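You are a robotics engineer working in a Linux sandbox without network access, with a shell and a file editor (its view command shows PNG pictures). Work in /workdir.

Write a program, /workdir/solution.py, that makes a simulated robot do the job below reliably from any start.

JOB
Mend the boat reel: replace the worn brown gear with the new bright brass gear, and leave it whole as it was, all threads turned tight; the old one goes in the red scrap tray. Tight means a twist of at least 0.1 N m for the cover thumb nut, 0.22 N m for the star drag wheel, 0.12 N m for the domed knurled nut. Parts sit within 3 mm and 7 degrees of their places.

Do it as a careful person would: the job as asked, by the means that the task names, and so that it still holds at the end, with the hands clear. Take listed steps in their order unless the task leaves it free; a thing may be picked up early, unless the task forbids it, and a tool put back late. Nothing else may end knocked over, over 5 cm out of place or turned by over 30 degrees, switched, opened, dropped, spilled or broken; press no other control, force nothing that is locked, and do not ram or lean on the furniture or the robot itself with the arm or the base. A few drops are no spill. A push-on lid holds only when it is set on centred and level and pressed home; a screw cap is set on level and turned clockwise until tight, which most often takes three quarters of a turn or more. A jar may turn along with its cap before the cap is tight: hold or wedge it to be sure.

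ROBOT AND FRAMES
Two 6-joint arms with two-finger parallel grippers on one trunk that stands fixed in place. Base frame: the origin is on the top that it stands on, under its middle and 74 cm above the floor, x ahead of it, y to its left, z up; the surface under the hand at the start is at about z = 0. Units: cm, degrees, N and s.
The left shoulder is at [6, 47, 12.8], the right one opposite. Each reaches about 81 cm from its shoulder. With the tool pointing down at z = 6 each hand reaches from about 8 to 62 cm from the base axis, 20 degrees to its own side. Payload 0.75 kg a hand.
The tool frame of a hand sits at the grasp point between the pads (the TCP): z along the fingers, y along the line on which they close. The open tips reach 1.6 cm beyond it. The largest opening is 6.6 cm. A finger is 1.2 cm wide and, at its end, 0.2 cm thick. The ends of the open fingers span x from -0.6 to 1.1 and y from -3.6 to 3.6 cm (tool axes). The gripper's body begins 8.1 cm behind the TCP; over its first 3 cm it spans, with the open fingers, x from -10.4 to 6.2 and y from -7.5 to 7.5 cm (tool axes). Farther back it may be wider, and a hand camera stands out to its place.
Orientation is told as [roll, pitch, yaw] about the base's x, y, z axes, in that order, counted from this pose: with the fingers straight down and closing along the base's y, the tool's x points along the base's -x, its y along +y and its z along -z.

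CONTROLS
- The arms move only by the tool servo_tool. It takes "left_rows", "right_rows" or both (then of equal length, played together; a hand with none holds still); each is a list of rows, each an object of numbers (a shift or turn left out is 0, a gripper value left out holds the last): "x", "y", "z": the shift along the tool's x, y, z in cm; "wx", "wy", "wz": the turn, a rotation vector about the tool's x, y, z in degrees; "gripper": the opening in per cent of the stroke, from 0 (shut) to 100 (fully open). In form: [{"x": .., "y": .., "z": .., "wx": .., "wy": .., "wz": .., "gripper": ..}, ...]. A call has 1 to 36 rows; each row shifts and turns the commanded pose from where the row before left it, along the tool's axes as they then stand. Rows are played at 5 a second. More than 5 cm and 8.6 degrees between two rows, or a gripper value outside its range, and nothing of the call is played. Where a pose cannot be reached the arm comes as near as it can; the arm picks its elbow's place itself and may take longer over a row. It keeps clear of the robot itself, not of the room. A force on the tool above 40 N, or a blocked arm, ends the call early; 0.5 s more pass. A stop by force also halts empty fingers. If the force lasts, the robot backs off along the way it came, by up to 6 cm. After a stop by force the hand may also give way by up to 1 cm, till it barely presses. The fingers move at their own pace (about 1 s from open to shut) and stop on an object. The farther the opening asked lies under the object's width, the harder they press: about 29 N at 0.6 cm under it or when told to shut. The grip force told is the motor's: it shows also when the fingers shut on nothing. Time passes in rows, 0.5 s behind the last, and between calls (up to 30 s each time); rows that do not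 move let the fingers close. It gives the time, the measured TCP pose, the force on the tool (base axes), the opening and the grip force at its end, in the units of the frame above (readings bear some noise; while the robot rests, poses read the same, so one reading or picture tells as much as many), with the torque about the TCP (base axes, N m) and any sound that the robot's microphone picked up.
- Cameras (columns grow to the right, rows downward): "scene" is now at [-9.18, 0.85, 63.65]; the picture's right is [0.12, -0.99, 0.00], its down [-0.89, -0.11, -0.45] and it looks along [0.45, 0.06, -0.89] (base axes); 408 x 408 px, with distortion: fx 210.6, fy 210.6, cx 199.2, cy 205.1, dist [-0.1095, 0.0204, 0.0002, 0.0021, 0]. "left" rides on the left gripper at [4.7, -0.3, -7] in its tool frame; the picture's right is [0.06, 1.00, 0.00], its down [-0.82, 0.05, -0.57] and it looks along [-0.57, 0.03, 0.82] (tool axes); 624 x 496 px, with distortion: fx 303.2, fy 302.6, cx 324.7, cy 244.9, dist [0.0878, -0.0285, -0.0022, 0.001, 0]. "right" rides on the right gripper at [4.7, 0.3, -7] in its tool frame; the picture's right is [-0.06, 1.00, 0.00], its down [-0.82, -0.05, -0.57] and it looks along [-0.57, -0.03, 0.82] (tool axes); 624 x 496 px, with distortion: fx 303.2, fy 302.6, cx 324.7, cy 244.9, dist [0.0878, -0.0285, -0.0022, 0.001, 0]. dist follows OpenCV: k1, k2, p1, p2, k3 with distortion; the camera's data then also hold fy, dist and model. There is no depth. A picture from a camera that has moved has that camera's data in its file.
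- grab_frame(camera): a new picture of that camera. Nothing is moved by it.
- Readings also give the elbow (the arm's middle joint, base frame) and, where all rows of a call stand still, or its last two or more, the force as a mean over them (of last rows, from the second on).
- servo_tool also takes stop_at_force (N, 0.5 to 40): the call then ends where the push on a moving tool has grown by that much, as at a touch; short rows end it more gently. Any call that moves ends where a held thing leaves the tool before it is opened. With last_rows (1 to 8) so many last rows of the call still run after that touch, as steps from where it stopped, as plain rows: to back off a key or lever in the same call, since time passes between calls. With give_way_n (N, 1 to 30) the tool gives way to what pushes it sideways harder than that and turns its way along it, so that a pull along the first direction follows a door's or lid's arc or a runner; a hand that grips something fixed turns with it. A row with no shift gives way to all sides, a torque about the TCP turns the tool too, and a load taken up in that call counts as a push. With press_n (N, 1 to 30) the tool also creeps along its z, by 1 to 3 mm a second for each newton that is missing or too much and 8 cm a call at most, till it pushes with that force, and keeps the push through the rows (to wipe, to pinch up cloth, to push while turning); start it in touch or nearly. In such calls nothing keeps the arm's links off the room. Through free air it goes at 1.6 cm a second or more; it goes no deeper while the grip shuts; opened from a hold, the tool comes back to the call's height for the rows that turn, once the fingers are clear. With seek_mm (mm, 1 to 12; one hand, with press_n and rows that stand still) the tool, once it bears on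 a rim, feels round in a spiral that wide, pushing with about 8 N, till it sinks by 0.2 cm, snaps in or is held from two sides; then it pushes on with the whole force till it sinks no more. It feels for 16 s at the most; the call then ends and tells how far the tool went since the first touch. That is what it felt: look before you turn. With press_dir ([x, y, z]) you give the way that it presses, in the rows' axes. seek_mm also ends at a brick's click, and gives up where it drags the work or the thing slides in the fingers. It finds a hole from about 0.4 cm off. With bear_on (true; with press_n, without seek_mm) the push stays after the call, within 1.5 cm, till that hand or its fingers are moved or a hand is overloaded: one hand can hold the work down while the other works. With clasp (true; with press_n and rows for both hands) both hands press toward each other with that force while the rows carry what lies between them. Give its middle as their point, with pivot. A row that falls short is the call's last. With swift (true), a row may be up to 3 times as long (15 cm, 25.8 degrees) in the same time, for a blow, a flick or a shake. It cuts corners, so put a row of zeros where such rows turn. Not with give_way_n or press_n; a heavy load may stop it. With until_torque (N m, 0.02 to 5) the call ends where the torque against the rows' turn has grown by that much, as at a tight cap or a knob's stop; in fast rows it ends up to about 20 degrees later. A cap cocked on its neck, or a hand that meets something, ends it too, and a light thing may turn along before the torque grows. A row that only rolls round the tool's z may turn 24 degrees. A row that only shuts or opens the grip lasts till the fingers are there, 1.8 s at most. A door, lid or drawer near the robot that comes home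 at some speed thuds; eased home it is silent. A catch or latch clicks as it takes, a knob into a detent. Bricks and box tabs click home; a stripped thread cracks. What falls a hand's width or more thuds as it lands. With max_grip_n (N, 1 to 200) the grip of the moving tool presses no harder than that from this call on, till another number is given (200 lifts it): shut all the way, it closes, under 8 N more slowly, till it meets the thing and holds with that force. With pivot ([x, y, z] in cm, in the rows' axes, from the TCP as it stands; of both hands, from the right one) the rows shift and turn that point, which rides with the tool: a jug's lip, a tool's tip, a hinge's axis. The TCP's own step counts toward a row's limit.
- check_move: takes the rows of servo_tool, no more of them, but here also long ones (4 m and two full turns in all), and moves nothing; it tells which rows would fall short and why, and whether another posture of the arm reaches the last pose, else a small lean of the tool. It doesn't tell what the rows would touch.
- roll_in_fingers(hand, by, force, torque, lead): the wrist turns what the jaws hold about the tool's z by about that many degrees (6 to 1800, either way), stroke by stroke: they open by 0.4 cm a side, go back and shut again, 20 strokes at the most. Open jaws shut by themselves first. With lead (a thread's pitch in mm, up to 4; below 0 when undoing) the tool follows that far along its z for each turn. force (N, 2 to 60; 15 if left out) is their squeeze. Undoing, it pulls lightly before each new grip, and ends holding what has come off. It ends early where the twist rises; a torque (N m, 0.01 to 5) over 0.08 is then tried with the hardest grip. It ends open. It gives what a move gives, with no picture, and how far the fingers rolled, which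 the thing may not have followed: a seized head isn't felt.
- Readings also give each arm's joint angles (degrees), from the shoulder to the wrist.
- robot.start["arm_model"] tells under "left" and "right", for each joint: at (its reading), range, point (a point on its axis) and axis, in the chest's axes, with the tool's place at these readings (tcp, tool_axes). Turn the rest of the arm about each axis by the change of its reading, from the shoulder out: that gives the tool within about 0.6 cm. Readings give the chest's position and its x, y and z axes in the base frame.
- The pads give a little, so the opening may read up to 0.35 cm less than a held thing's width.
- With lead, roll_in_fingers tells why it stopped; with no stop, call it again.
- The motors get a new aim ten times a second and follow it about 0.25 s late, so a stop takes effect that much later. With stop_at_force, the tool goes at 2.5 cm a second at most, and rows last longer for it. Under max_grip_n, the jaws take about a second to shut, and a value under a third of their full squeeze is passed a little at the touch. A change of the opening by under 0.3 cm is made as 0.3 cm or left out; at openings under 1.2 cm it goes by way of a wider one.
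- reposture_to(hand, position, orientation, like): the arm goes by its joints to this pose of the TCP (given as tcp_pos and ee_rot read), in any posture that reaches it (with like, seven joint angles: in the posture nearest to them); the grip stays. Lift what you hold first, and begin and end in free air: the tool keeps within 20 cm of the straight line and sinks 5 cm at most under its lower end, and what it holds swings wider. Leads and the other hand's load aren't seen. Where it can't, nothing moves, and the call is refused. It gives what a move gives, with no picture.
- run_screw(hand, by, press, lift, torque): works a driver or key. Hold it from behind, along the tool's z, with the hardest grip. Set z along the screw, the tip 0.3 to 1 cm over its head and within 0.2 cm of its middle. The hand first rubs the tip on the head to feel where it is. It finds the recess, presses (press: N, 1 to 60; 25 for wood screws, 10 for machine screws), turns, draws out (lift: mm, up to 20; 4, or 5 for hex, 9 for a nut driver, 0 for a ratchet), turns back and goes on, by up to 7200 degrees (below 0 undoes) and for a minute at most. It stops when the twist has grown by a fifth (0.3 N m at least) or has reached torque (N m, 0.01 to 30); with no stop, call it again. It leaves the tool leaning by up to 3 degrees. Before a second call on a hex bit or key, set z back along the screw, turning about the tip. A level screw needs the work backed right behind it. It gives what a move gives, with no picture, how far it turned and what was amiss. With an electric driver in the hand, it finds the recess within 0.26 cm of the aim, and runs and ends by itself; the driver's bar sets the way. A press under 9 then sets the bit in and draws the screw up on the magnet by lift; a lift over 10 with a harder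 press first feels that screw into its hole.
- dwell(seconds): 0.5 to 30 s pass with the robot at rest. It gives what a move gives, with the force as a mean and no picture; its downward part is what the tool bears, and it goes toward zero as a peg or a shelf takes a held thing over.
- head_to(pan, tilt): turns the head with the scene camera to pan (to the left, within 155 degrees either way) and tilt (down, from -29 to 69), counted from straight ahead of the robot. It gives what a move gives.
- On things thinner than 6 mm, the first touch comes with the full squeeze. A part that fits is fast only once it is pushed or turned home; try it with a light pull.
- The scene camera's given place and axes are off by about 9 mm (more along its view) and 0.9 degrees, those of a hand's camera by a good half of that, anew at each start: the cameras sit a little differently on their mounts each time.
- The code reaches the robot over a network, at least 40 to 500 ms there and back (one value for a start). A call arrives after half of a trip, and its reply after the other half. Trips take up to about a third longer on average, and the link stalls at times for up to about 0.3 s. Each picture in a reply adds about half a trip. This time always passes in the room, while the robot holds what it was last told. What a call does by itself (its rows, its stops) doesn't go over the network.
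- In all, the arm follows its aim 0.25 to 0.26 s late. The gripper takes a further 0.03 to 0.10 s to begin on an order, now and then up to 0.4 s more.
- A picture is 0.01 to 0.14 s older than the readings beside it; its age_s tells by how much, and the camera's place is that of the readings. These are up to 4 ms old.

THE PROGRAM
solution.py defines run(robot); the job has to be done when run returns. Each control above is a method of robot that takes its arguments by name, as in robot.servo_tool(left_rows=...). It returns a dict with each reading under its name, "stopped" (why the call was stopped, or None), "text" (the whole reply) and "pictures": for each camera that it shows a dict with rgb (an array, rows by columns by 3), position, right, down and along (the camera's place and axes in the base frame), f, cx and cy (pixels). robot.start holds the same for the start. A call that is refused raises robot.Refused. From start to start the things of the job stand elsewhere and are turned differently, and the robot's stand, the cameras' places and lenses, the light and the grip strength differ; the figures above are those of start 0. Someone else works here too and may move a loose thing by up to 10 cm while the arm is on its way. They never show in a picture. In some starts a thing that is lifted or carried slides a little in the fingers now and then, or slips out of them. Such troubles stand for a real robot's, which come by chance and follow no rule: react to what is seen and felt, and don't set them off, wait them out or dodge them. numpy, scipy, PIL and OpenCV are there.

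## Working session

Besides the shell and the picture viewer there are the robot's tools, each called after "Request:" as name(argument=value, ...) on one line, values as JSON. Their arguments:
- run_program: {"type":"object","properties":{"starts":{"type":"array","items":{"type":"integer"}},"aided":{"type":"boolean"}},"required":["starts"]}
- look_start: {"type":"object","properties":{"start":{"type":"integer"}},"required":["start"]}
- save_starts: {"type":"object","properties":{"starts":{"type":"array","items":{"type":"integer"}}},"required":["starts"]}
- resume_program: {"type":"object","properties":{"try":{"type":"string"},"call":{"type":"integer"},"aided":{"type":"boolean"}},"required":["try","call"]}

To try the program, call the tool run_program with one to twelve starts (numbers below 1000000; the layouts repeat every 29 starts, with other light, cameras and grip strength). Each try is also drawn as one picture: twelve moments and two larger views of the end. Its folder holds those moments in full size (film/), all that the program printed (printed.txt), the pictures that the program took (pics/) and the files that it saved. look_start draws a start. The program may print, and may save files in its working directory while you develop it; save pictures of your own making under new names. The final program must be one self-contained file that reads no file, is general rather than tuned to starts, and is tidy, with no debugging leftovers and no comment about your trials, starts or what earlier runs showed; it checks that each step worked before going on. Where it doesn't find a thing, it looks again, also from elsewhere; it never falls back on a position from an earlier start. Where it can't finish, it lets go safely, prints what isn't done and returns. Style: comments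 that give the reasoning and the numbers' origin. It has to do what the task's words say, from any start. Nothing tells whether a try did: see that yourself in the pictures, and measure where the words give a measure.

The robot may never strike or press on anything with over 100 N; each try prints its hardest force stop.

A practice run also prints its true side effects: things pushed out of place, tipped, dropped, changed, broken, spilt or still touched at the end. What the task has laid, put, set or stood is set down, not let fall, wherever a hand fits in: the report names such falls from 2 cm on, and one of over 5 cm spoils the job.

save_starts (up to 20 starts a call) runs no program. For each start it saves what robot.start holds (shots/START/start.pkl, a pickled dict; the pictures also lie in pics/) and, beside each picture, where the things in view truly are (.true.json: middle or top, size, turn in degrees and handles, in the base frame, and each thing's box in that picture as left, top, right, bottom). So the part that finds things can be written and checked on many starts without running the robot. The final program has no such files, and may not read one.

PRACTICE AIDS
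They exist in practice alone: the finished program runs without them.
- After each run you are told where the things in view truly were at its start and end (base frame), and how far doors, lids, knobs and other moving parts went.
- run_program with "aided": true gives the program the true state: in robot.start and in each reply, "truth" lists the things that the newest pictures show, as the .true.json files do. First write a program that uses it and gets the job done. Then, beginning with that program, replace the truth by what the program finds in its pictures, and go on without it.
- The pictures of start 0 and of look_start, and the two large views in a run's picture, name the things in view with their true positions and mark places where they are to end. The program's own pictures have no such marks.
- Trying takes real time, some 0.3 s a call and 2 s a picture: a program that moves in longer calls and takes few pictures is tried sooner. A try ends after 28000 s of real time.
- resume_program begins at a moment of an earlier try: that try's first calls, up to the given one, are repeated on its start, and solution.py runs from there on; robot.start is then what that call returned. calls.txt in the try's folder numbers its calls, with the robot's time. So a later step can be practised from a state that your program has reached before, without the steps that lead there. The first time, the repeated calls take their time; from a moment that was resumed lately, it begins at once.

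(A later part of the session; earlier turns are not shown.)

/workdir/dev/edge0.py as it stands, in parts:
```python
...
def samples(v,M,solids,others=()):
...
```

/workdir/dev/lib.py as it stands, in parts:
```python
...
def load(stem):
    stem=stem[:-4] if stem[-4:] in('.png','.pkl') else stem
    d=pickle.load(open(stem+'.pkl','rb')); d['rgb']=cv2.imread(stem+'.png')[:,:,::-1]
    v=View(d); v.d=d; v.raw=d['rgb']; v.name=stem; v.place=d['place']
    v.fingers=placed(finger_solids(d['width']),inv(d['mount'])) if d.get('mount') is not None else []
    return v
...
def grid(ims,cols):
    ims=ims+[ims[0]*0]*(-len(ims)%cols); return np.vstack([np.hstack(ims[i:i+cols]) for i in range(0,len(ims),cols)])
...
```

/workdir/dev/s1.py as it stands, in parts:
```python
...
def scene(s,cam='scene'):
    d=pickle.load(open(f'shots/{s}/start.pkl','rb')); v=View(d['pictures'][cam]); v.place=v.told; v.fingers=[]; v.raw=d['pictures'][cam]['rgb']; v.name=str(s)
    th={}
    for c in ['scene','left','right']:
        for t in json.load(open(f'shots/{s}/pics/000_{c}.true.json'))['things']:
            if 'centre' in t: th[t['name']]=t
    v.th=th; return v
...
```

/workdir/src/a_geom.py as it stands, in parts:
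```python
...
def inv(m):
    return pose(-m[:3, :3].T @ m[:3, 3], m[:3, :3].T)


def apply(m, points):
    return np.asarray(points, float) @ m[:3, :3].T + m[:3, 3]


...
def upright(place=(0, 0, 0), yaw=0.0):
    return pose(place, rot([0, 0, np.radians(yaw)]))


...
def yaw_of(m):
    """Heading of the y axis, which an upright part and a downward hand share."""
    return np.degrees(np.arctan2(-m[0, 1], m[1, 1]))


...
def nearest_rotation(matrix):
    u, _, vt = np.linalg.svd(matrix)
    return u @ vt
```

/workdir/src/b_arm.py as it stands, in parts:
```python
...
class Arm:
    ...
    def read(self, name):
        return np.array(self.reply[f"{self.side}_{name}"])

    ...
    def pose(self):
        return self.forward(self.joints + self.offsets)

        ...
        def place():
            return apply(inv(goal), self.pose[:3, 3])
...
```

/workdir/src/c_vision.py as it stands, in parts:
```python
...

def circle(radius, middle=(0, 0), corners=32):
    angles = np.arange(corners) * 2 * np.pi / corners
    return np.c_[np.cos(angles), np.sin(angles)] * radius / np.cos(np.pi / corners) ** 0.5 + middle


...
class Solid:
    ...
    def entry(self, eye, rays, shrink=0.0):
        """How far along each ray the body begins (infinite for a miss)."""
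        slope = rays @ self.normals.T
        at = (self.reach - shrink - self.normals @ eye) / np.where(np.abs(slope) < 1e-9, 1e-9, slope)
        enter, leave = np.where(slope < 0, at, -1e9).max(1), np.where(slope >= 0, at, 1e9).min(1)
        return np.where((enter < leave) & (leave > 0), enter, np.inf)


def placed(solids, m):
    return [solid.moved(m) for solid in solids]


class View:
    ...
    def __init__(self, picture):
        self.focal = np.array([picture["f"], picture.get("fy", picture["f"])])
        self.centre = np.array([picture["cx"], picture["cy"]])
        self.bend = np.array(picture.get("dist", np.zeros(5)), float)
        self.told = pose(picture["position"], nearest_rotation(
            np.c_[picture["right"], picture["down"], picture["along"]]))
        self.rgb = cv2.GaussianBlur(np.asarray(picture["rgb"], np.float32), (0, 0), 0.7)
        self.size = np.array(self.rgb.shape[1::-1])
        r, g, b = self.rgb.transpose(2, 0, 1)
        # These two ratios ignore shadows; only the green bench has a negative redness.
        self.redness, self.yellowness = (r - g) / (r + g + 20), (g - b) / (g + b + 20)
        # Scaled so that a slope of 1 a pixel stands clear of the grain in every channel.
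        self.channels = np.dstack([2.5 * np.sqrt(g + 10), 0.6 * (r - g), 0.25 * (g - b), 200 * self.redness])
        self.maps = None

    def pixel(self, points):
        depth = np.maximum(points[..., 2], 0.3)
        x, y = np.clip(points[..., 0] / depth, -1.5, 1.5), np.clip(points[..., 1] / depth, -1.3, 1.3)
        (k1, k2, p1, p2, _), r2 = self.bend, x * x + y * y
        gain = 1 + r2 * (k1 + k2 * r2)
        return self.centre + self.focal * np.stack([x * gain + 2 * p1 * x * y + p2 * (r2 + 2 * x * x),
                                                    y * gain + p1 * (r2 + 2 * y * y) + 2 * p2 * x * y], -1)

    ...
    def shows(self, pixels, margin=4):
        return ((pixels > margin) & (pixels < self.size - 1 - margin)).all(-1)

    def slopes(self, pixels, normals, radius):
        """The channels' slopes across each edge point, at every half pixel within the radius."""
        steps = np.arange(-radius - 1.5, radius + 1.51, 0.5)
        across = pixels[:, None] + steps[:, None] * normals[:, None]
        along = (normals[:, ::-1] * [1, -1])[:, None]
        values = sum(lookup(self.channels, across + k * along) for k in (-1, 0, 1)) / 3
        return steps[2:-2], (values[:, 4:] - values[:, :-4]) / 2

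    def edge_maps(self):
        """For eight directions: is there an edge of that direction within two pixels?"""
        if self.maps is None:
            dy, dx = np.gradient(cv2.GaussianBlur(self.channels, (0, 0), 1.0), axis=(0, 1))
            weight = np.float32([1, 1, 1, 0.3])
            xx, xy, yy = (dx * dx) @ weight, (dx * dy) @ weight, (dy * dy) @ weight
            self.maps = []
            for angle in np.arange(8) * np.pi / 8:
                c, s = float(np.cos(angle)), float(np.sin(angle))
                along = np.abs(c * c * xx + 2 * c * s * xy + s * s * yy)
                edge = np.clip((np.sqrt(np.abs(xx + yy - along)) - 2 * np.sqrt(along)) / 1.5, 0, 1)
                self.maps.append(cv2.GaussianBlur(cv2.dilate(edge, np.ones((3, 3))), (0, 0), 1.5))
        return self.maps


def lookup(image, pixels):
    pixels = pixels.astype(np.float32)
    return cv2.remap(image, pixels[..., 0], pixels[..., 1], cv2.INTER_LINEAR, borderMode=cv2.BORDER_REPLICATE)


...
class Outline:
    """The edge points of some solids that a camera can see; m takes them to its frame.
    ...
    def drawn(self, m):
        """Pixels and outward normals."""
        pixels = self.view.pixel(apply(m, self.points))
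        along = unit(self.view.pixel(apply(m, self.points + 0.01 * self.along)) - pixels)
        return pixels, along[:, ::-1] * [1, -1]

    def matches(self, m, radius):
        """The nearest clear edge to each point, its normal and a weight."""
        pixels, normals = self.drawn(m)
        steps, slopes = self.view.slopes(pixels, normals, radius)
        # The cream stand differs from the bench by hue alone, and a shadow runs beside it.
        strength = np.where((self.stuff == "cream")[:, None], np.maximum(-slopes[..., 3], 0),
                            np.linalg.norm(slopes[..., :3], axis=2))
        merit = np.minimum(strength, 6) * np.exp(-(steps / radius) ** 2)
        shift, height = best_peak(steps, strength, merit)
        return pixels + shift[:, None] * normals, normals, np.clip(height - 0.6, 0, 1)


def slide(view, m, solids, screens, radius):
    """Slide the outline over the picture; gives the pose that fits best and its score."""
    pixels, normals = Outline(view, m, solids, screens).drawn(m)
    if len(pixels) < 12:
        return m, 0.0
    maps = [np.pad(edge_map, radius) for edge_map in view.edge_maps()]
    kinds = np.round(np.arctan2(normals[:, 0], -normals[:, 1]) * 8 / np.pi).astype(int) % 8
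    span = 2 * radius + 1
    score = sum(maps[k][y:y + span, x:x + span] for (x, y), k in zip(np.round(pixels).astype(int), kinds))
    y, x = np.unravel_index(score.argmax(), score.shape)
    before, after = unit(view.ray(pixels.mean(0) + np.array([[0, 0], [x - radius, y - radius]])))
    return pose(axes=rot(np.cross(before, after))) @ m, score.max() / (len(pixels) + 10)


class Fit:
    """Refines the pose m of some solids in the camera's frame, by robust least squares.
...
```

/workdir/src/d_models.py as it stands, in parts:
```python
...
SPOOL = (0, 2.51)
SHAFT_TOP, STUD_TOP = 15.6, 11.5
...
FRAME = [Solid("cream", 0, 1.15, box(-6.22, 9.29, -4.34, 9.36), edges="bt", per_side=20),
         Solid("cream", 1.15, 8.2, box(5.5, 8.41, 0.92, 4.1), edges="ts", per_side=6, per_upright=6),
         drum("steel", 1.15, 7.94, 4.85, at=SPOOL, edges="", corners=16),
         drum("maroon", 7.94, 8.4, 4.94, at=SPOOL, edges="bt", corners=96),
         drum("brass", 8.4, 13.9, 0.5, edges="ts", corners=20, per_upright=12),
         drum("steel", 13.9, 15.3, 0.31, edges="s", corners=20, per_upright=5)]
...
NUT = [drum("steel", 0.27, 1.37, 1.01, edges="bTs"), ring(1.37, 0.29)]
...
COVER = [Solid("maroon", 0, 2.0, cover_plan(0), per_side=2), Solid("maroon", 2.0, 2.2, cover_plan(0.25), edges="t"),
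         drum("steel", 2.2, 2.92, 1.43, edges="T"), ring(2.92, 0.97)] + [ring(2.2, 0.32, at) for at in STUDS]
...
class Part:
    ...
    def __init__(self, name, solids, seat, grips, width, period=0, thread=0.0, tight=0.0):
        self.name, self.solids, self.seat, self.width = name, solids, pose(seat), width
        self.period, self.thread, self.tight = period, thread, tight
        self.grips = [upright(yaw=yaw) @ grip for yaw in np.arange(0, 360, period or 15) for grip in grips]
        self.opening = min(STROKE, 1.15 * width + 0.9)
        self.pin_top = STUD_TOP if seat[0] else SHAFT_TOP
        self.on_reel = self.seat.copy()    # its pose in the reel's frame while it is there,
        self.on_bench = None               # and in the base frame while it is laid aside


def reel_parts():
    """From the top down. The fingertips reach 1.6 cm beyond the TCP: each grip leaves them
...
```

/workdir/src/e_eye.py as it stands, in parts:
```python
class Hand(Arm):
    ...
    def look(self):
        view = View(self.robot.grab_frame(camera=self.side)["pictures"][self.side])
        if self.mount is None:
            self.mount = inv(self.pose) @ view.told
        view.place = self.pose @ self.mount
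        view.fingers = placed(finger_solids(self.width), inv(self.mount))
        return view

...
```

View /workdir/m.png

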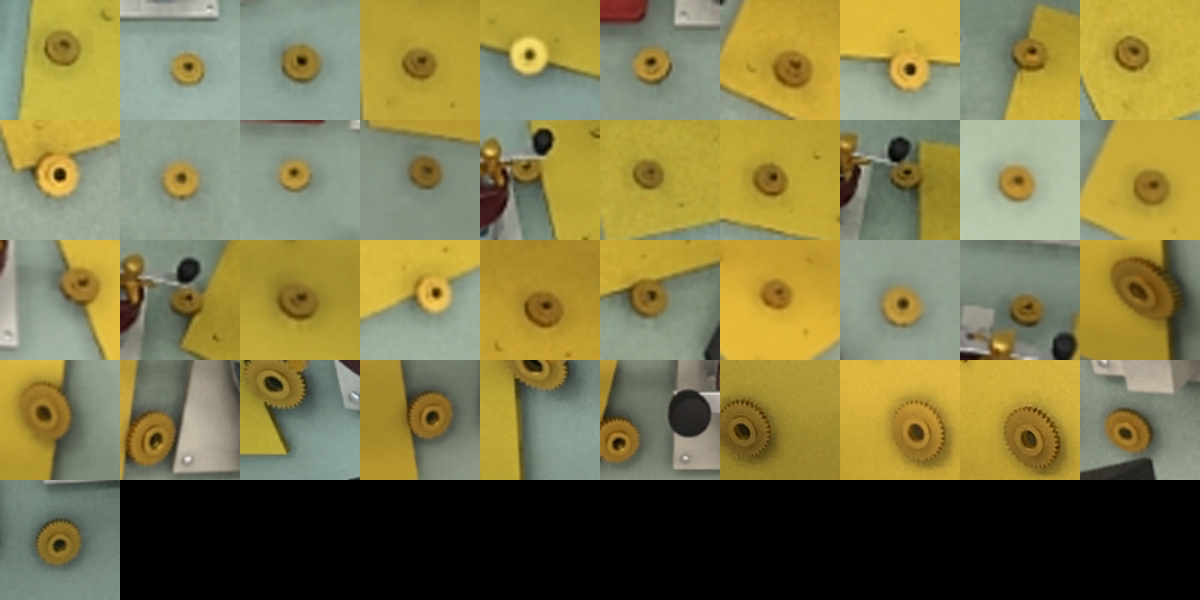

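```bash
cd /workdir && python3 - <<'E'
s=open('src/c_vision.py').read()
s=s.replace('''def circle(radius''','''# Limits of redness and yellowness (see View), wide enough for the cameras' colour casts.
NEUTRAL = (-0.08, 0.08, -0.1, 0.15)
TINTS = {"brass": (-0.02, 0.24, 0.18, 1), "brown": (0.02, 0.24, 0.08, 0.34), "maroon": (0.08, 1, -0.2, 0.15),
         "red": (0.2, 1, -0.2, 0.16), "steel": NEUTRAL, "white": NEUTRAL, "black": NEUTRAL,
         "bench": (-0.2, 0.05, -0.1, 0.17)}


def circle(radius''')
s=s.replace('''        self.told = pose(picture["position"], nearest_rotation(
            np.c_[picture["right"], picture["down"], picture["along"]]))
''','''        self.place = pose(picture["position"], nearest_rotation(
            np.c_[picture["right"], picture["down"], picture["along"]]))
        self.screens = []
''')
s=s.replace('''    def slopes(self''','''    def where(self, points):
        """The pixels of points in the base frame."""
        return self.pixel(apply(inv(self.place), points))

    def sees(self, points, margin=4):
        points = apply(inv(self.place), points)
        hidden = [screen.entry(np.zeros(3), points, -0.1) < 1 for screen in self.screens]
        return self.shows(self.pixel(points), margin) & (points[:, 2] > 1) & ~np.any(hidden, 0)

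    def tinted(self, stuff, pixels):
        red, yellow = (lookup(image, pixels.reshape(-1, 1, 2)) for image in (self.redness, self.yellowness))
        r0, r1, y0, y1 = TINTS[stuff]
        return ((r0 < red) & (red < r1) & (y0 < yellow) & (yellow < y1)).reshape(pixels.shape[:-1])

    def slopes(self''')
s=s.replace('''    def matches(self, m, radius):''','''    def tint(self, m):
        """The share of the outline that has the right colour just inside it."""
        pixels, normals = self.drawn(m)
        right = [self.view.tinted(stuff, (pixels - 2.5 * normals)[self.stuff == stuff])
                 for stuff in set(self.stuff) & set(TINTS)]
        return float(np.concatenate(right).mean()) if right else 0.0

    def matches(self, m, radius):''')
s=s.replace('''    maps = [np.pad(edge_map, radius) for edge_map in view.edge_maps()]
    kinds = np.round(np.arctan2(normals[:, 0], -normals[:, 1]) * 8 / np.pi).astype(int) % 8
    span = 2 * radius + 1
    score = sum(maps[k][y:y + span, x:x + span] for (x, y), k in zip(np.round(pixels).astype(int), kinds))
''','''    radius = min(int(radius), BORDER)
    maps, corners, span = view.edge_maps(), np.round(pixels).astype(int) + BORDER - radius, 2 * radius + 1
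    kinds = np.round(np.arctan2(normals[:, 0], -normals[:, 1]) * 8 / np.pi).astype(int) % 8
    score = sum(maps[k][y:y + span, x:x + span] for (x, y), k in zip(corners, kinds))
''')
s=s.replace("self.maps.append(cv2.GaussianBlur(cv2.dilate(edge, np.ones((3, 3))), (0, 0), 1.5))","self.maps.append(np.pad(cv2.GaussianBlur(cv2.dilate(edge, np.ones((3, 3))), (0, 0), 1.5), BORDER))")
s=s.replace('''         "bench": (-0.2, 0.05, -0.1, 0.17)}
''','''         "bench": (-0.2, 0.05, -0.1, 0.17)}
BORDER = 70     # pixels; the farthest that an outline is slid
''')
open('src/c_vision.py','w').write(s)
s=open('src/e_eye.py').read()
s=s.replace("view.told","view.place").replace("view.fingers","view.screens")
open('src/e_eye.py','w').write(s)
s=open('src/d_models.py').read()
s=s.replace('''        self.pin_top = STUD_TOP if seat[0] else SHAFT_TOP
''','''        self.pin_top = STUD_TOP if solids in (NUT, COVER) else SHAFT_TOP
        self.points = np.vstack([solid.samples[:, :3] for solid in solids])
        self.middle = (self.points.min(0) + self.points.max(0)) / 2
        self.radius = np.linalg.norm((self.points - self.middle)[:, :2], axis=1).max()
''')
open('src/d_models.py','w').write(s)
E
sed -i 's/v.fingers=placed/v.screens=v.fingers=placed/' dev/lib.py; sed -i 's/ v.place=v.told;//' dev/s1.py
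cat > src/f_bench.py <<'E'
# ----------------------------------------------------------------------------
# The bench: what lies where, and where there is room
# ----------------------------------------------------------------------------

CELL = 0.5
CELLS = np.stack(np.meshgrid(np.arange(-12, 52, CELL), np.arange(-52, 52, CELL), [0.0], indexing="ij"), -1)[:, :, 0]


def cell_of(points):
    index = np.round((np.asarray(points)[..., :2] - CELLS[0, 0, :2]) / CELL).astype(int)
    return tuple(np.clip(index, 0, np.array(CELLS.shape[:2]) - 1).T)


def spacing(points, place):
    return np.linalg.norm((np.asarray(points) - place)[..., :2], axis=-1)


def disc(radius):
    return cv2.getStructuringElement(cv2.MORPH_ELLIPSE, (2 * int(radius / CELL) + 1,) * 2)


class Overview:
    """A map of the bench from one picture of the scene camera."""

    def __init__(self, view):
        self.view = view
        pixels = view.where(CELLS)
        red, yellow, light = (cv2.GaussianBlur(lookup(image, pixels), (0, 0), 0.6)
                              for image in (view.redness, view.yellowness, view.rgb[..., 1]))
        # The bench is the least red third of what lies in front of the robot.
        near = (spacing(CELLS, (15, 0, 0)) < 25) & (light > 0.6 * np.median(light))
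        bench = near & (red < np.percentile(red[near], 35))
        light = light / np.median(light[bench])
        self.bare = ((np.abs(red - np.median(red[bench])) < 0.028) & (np.abs(yellow - np.median(yellow[bench])) < 0.04)
                     & (light > 0.55) & view.shows(pixels))
        # The leaflets and the other reel's board are white; what lies on them is not ours.
        white = ~self.bare & (red < 0.08) & (yellow < 0.13) & (light > 0.7)
        white = cv2.morphologyEx(white.astype(np.uint8), cv2.MORPH_OPEN, disc(0.5))
        self.foreign = cv2.morphologyEx(cv2.morphologyEx(white, cv2.MORPH_CLOSE, disc(5)), cv2.MORPH_OPEN, disc(4)) > 0

    def red_patches(self, height):
        """Middle and sides of every sizeable red patch, taken to lie at that height."""
        red = self.view.tinted("red", self.view.where(CELLS + [0, 0, height])).astype(np.uint8)
        red = cv2.morphologyEx(red, cv2.MORPH_CLOSE, disc(1))
        for contour in cv2.findContours(red, cv2.RETR_EXTERNAL, cv2.CHAIN_APPROX_NONE)[0]:
            (y, x), sides, _ = cv2.minAreaRect(contour)
            if min(sides) * CELL > 4:
                yield CELLS[0, 0] + [x * CELL, y * CELL, 0], np.sort(sides) * CELL, cv2.contourArea(contour) * CELL ** 2

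    def reel(self, solids):
        """The reel's pose: its outline is tried at every heading on every red patch."""
        view, tries = self.view, []
        for middle, _, _ in self.red_patches(8.4):
            for yaw in range(0, 360, 15):
                guess = upright(middle, yaw) @ pose((-SPOOL[0], -SPOOL[1], 0))
                tries.append(slide_level(view, guess, solids, (*SPOOL, 8.4), 3))
        guesses = [inv(view.place) @ guess for guess, _ in sorted(tries, key=lambda t: -t[1])[:4]]
        fits = [Fit(view, m, solids, [], m, np.array([2, 2, 0.5, 0.5, 0.5, 10])) for m in guesses]
        best = max(fits, key=lambda fit: fit.quality, default=None)
        if best and best.quality > 0.55:
            m = view.place @ best.m
            return upright(m[:3, 3] * [1, 1, 0], yaw_of(m))
        return None

    def tray(self):
        """The middle of the scrap tray's floor: a full red rectangle of 10 by 12 cm."""
        for middle, sides, area in self.red_patches(1.5):
            if np.abs(sides - [10, 12]).max() < 1.6 and area > 0.87 * sides.prod():
                return middle + [0, 0, 0.4]
        return None


def slide_level(view, guess, solids, middle, radius):
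    """Like slide, for a pose in the base frame that keeps its height and attitude; radius in cm."""
    m = inv(view.place) @ guess
    found, score = slide(view, m, solids, view.screens, 2 + radius * view.focal[0] / max(apply(m, middle)[2], 1))
    eye, before = view.place[:3, 3], apply(guess, middle)
    ray = apply(view.place @ found, middle) - eye
    return pose(eye + ray * (before[2] - eye[2]) / min(ray[2], -1e-3) - before) @ guess, score


def resting(part, place, attitude):
    """The part's pose when it lies in that attitude with its middle over the place."""
    middle = apply(attitude, part.middle)
    return pose(np.subtract(place, [middle[0], middle[1], apply(attitude, part.points)[:, 2].min()])) @ attitude


def sightings_of(part, view, attitudes, allowed):
    """Poses at which the view seems to show the part, the likeliest first; `allowed` marks cells."""
    tiles = CELLS[::6, ::6][cv2.dilate(allowed.astype(np.uint8), disc(2))[::6, ::6] > 0] + [0, 0, 0.4]
    tiles = tiles[view.sees(tiles, 10)]
    if not len(tiles):
        return []
    busy = cv2.dilate(np.max(view.edge_maps(), 0), np.ones((25, 25)))
    tiles = tiles[lookup(busy, view.where(tiles)[None] + BORDER)[0] > 0.5]
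    tries = [slide_level(view, resting(part, tile, attitude), part.solids, part.middle, 2)
             for tile in tiles for attitude in attitudes]
    found = []
    for guess, score in sorted(tries, key=lambda t: -t[1]):
        m = inv(view.place) @ guess
        if score > 0.3 and allowed[cell_of(apply(guess, part.middle))]:
            tint = Outline(view, m, part.solids, view.screens).tint(m)
            if tint > 0.6:
                fit = Fit(view, m, part.solids, view.screens, m, np.array([0.5, 0.5, 0.5, 8, 8, 8]), (4, 3, 2))
                found.append(((score + fit.quality) / 2 * tint, guess))
        if len(found) == 40:
            break
    return sorted(found, key=lambda t: -t[0])


E
cat > dev/s4.py <<'E'
__name__='x'; exec(open('/workdir/dev/s1.py').read())
import time
parts=reel_parts(); S=FRAME+[s for p in parts[:-2] for s in placed(p.solids,p.seat)]
ims=[]
for s in range(29):
    v=scene(s); t=time.time(); o=Overview(v); c=np.array(v.th['domed knurled nut']['centre'])*[1,1,0]
    R=o.reel(S); T=o.tray(); t1=time.time()
    al=(~o.foreign|(spacing(CELLS,c)<17))&(spacing(CELLS,c)>7)
    v.screens=placed(S,inv(v.place)@R) if R is not None else []
    f=sightings_of(parts[-1],v,[pose()],al); g=np.array(v.th['bright brass gear']['centre'])
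    good=[x for x in f if spacing(x[1][:3,3],g)<3]; bad=[x for x in f if spacing(x[1][:3,3],g)>=3]
    print(s,R is not None and (R[:2,3]-c[:2],round(yaw_of(R),1).item()),T is not None and (T-c-[-.7,18.3,0])[:2],'gear',[(round(float(x[0]),2),x[1][:2,3]-g[:2]) for x in good[:1]],[(round(float(x[0]),2),x[1][:2,3]) for x in bad[:1]],round(t1-t,1),round(time.time()-t1,1))
    im=lookup(v.raw[...,::-1].copy(),v.where(CELLS)); im[o.bare]=(im[o.bare]*.5+[0,120,0]); im[o.foreign]=im[o.foreign]*.5+[120,0,120]; ims.append(im[::-1,::-1].copy())
cv2.imwrite('m.png',grid(ims,6))
E
python3 dev/s4.py | sed 's/array//g'
```

```text
0 (([1.77, 0.23]), 0.6) [1.2  0.25] gear [(0.65, ([2.59, 0.08]))] [(0.4, ([ 23.41, -32.32]))] 1.5 3.7
1 (([-0.17, -0.39]), 0.5) [-0.8  -0.25] gear [(0.82, ([-0.57, -0.32]))] [(0.56, ([ 39.54, -15.48]))] 1.5 4.4
2 (([0.15, 0.45]), 0.6) [-0.05  1.  ] gear [(0.76, ([-0.21,  0.15]))] [(0.73, ([38.56, -6.08]))] 1.5 3.8
3 (([0.18, 0.31]), -0.4) [0.2 0.5] gear [(0.73, ([-0.08,  0.27]))] [(0.45, ([ 31.6 , -33.54]))] 1.5 4.2
4 (([1.97, 0.5 ]), -0.4) [1.45 0.25] gear [(0.66, ([1.32, 0.83]))] [(0.42, ([ 35.94, -43.28]))] 1.5 3.7
5 (([0.15, 1.03]), 0.2) [-0.05  1.5 ] gear [(0.81, ([-0.19,  1.04]))] [(0.43, ([ 40.37, -31.27]))] 1.5 4.0
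6 (([-0.53, -0.5 ]), 0.9) [-0.55  0.25] gear [(0.64, ([ 0.18, -1.04]))] [(0.68, ([31.46, -1.79]))] 1.5 4.3
7 (([-0.41, -0.34]), -0.5) [-0.3  0. ] gear [(0.71, ([-0.84, -0.73]))] [(0.42, ([ 34.  , -10.18]))] 1.5 3.8
8 (([ 1.03, -0.47]), -0.7) [ 1.2  -0.25] gear [(0.68, ([ 1.14, -1.12]))] [(0.71, ([33.07, -0.94]))] 1.5 4.6
9 (([1.73, 1.02]), -0.7) [1.95 1.25] gear [(0.64, ([1.16, 1.15]))] [(0.42, ([ 34.72, -24.75]))] 1.5 4.5
10 (([0.92, 0.42]), 0.1) [0.95 0.5 ] gear [(0.73, ([0.54, 0.28]))] [(0.38, ([ 27.73, -29.05]))] 1.5 3.8
11 (([0.86, 0.54]), 0.4) [0.45 0.75] gear [(0.75, ([0.07, 0.33]))] [(0.65, ([ 39.  , -18.18]))] 1.5 4.6
12 (([1.58, 0.52]), 0.3) [1.7 1.5] gear [(0.77, ([0.78, 0.92]))] [(0.47, ([ 42.39, -15.52]))] 1.5 4.4
13 (([ 1.37, -0.46]), 0.4) [ 0.95 -1.  ] gear [(0.8, ([ 1.44, -0.03]))] [(0.43, ([ 37.13, -32.47]))] 1.5 4.3
14 (([2.29, 1.46]), 0.5) [1.95 1.75] gear [(0.62, ([2.02, 1.63]))] [(0.59, ([ 41.97, -18.41]))] 1.5 3.8
15 (([1.53, 1.43]), -0.8) [1.2  1.75] gear [(0.71, ([1.41, 1.53]))] [(0.45, ([ 32.94, -30.03]))] 1.5 4.4
16 (([0.83, 0.9 ]), 0.2) [0.2 0.5] gear [(0.74, ([0.46, 1.46]))] [(0.43, ([38.03, -8.95]))] 1.5 4.2
17 (([ 1.33, -0.26]), 0.2) [ 0.95 -0.25] gear [(0.63, ([ 0.85, -0.22]))] [(0.46, ([ 43.19, -34.05]))] 1.6 4.6
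18 (([0.29, 0.74]), 0.4) [-0.3   0.75] gear [(0.8, ([0.28, 0.95]))] [(0.45, ([ 40.63, -35.89]))] 1.7 4.0
19 (([ 0.02, -0.86]), -1.6) [ 0.2  -0.75] gear [(0.68, ([-0.61, -0.93]))] [(0.41, ([ 19.1 , -37.59]))] 1.5 4.3
20 (([ 1.96, -1.28]), -0.3) [ 1.95 -1.  ] gear [(0.7, ([ 2.22, -1.93]))] [(0.73, ([33.71, -8.6 ]))] 1.5 4.3
21 (([ 0.69, -0.56]), -0.2) [ 0.45 -0.75] gear [(0.66, ([ 0.25, -0.38]))] [(0.43, ([ 45.86, -21.61]))] 1.6 4.5
22 (([0.39, 0.57]), -0.4) [0.2  0.75] gear [(0.64, ([0.18, 0.47]))] [(0.43, ([ 37.22, -34.72]))] 1.5 3.7
23 (([ 0.97, -1.17]), 0.2) [ 0.7  -1.25] gear [(0.72, ([ 0.72, -1.39]))] [(0.41, ([ 31.55, -31.31]))] 1.6 4.3
24 (([-0.54,  0.05]), -0.6) [-0.55  0.25] gear [(0.66, ([-0.82,  0.12]))] [(0.45, ([ 36.21, -37.33]))] 1.6 3.9
25 (([1.21, 0.97]), -1.0) [1.45 1.25] gear [(0.7, ([0.54, 1.49]))] [(0.43, ([ 39.51, -43.89]))] 1.5 4.0
26 (([0.92, 0.98]), -0.2) [0.7 1.5] gear [(0.69, ([1.52, 0.73]))] [(0.46, ([ 29.67, -20.43]))] 1.5 4.8
27 (([0.17, 0.03]), -0.0) [-0.3  -0.25] gear [(0.78, ([-0.3 ,  0.04]))] [(0.45, ([ 40.08, -37.3 ]))] 1.6 4.1
28 (([-0.45, -0.53]), -0.1) [-0.3 -0.5] gear [(0.78, ([-1.29, -0.66]))] [(0.41, ([ 34.6, -32.8]))] 1.6 3.7
```

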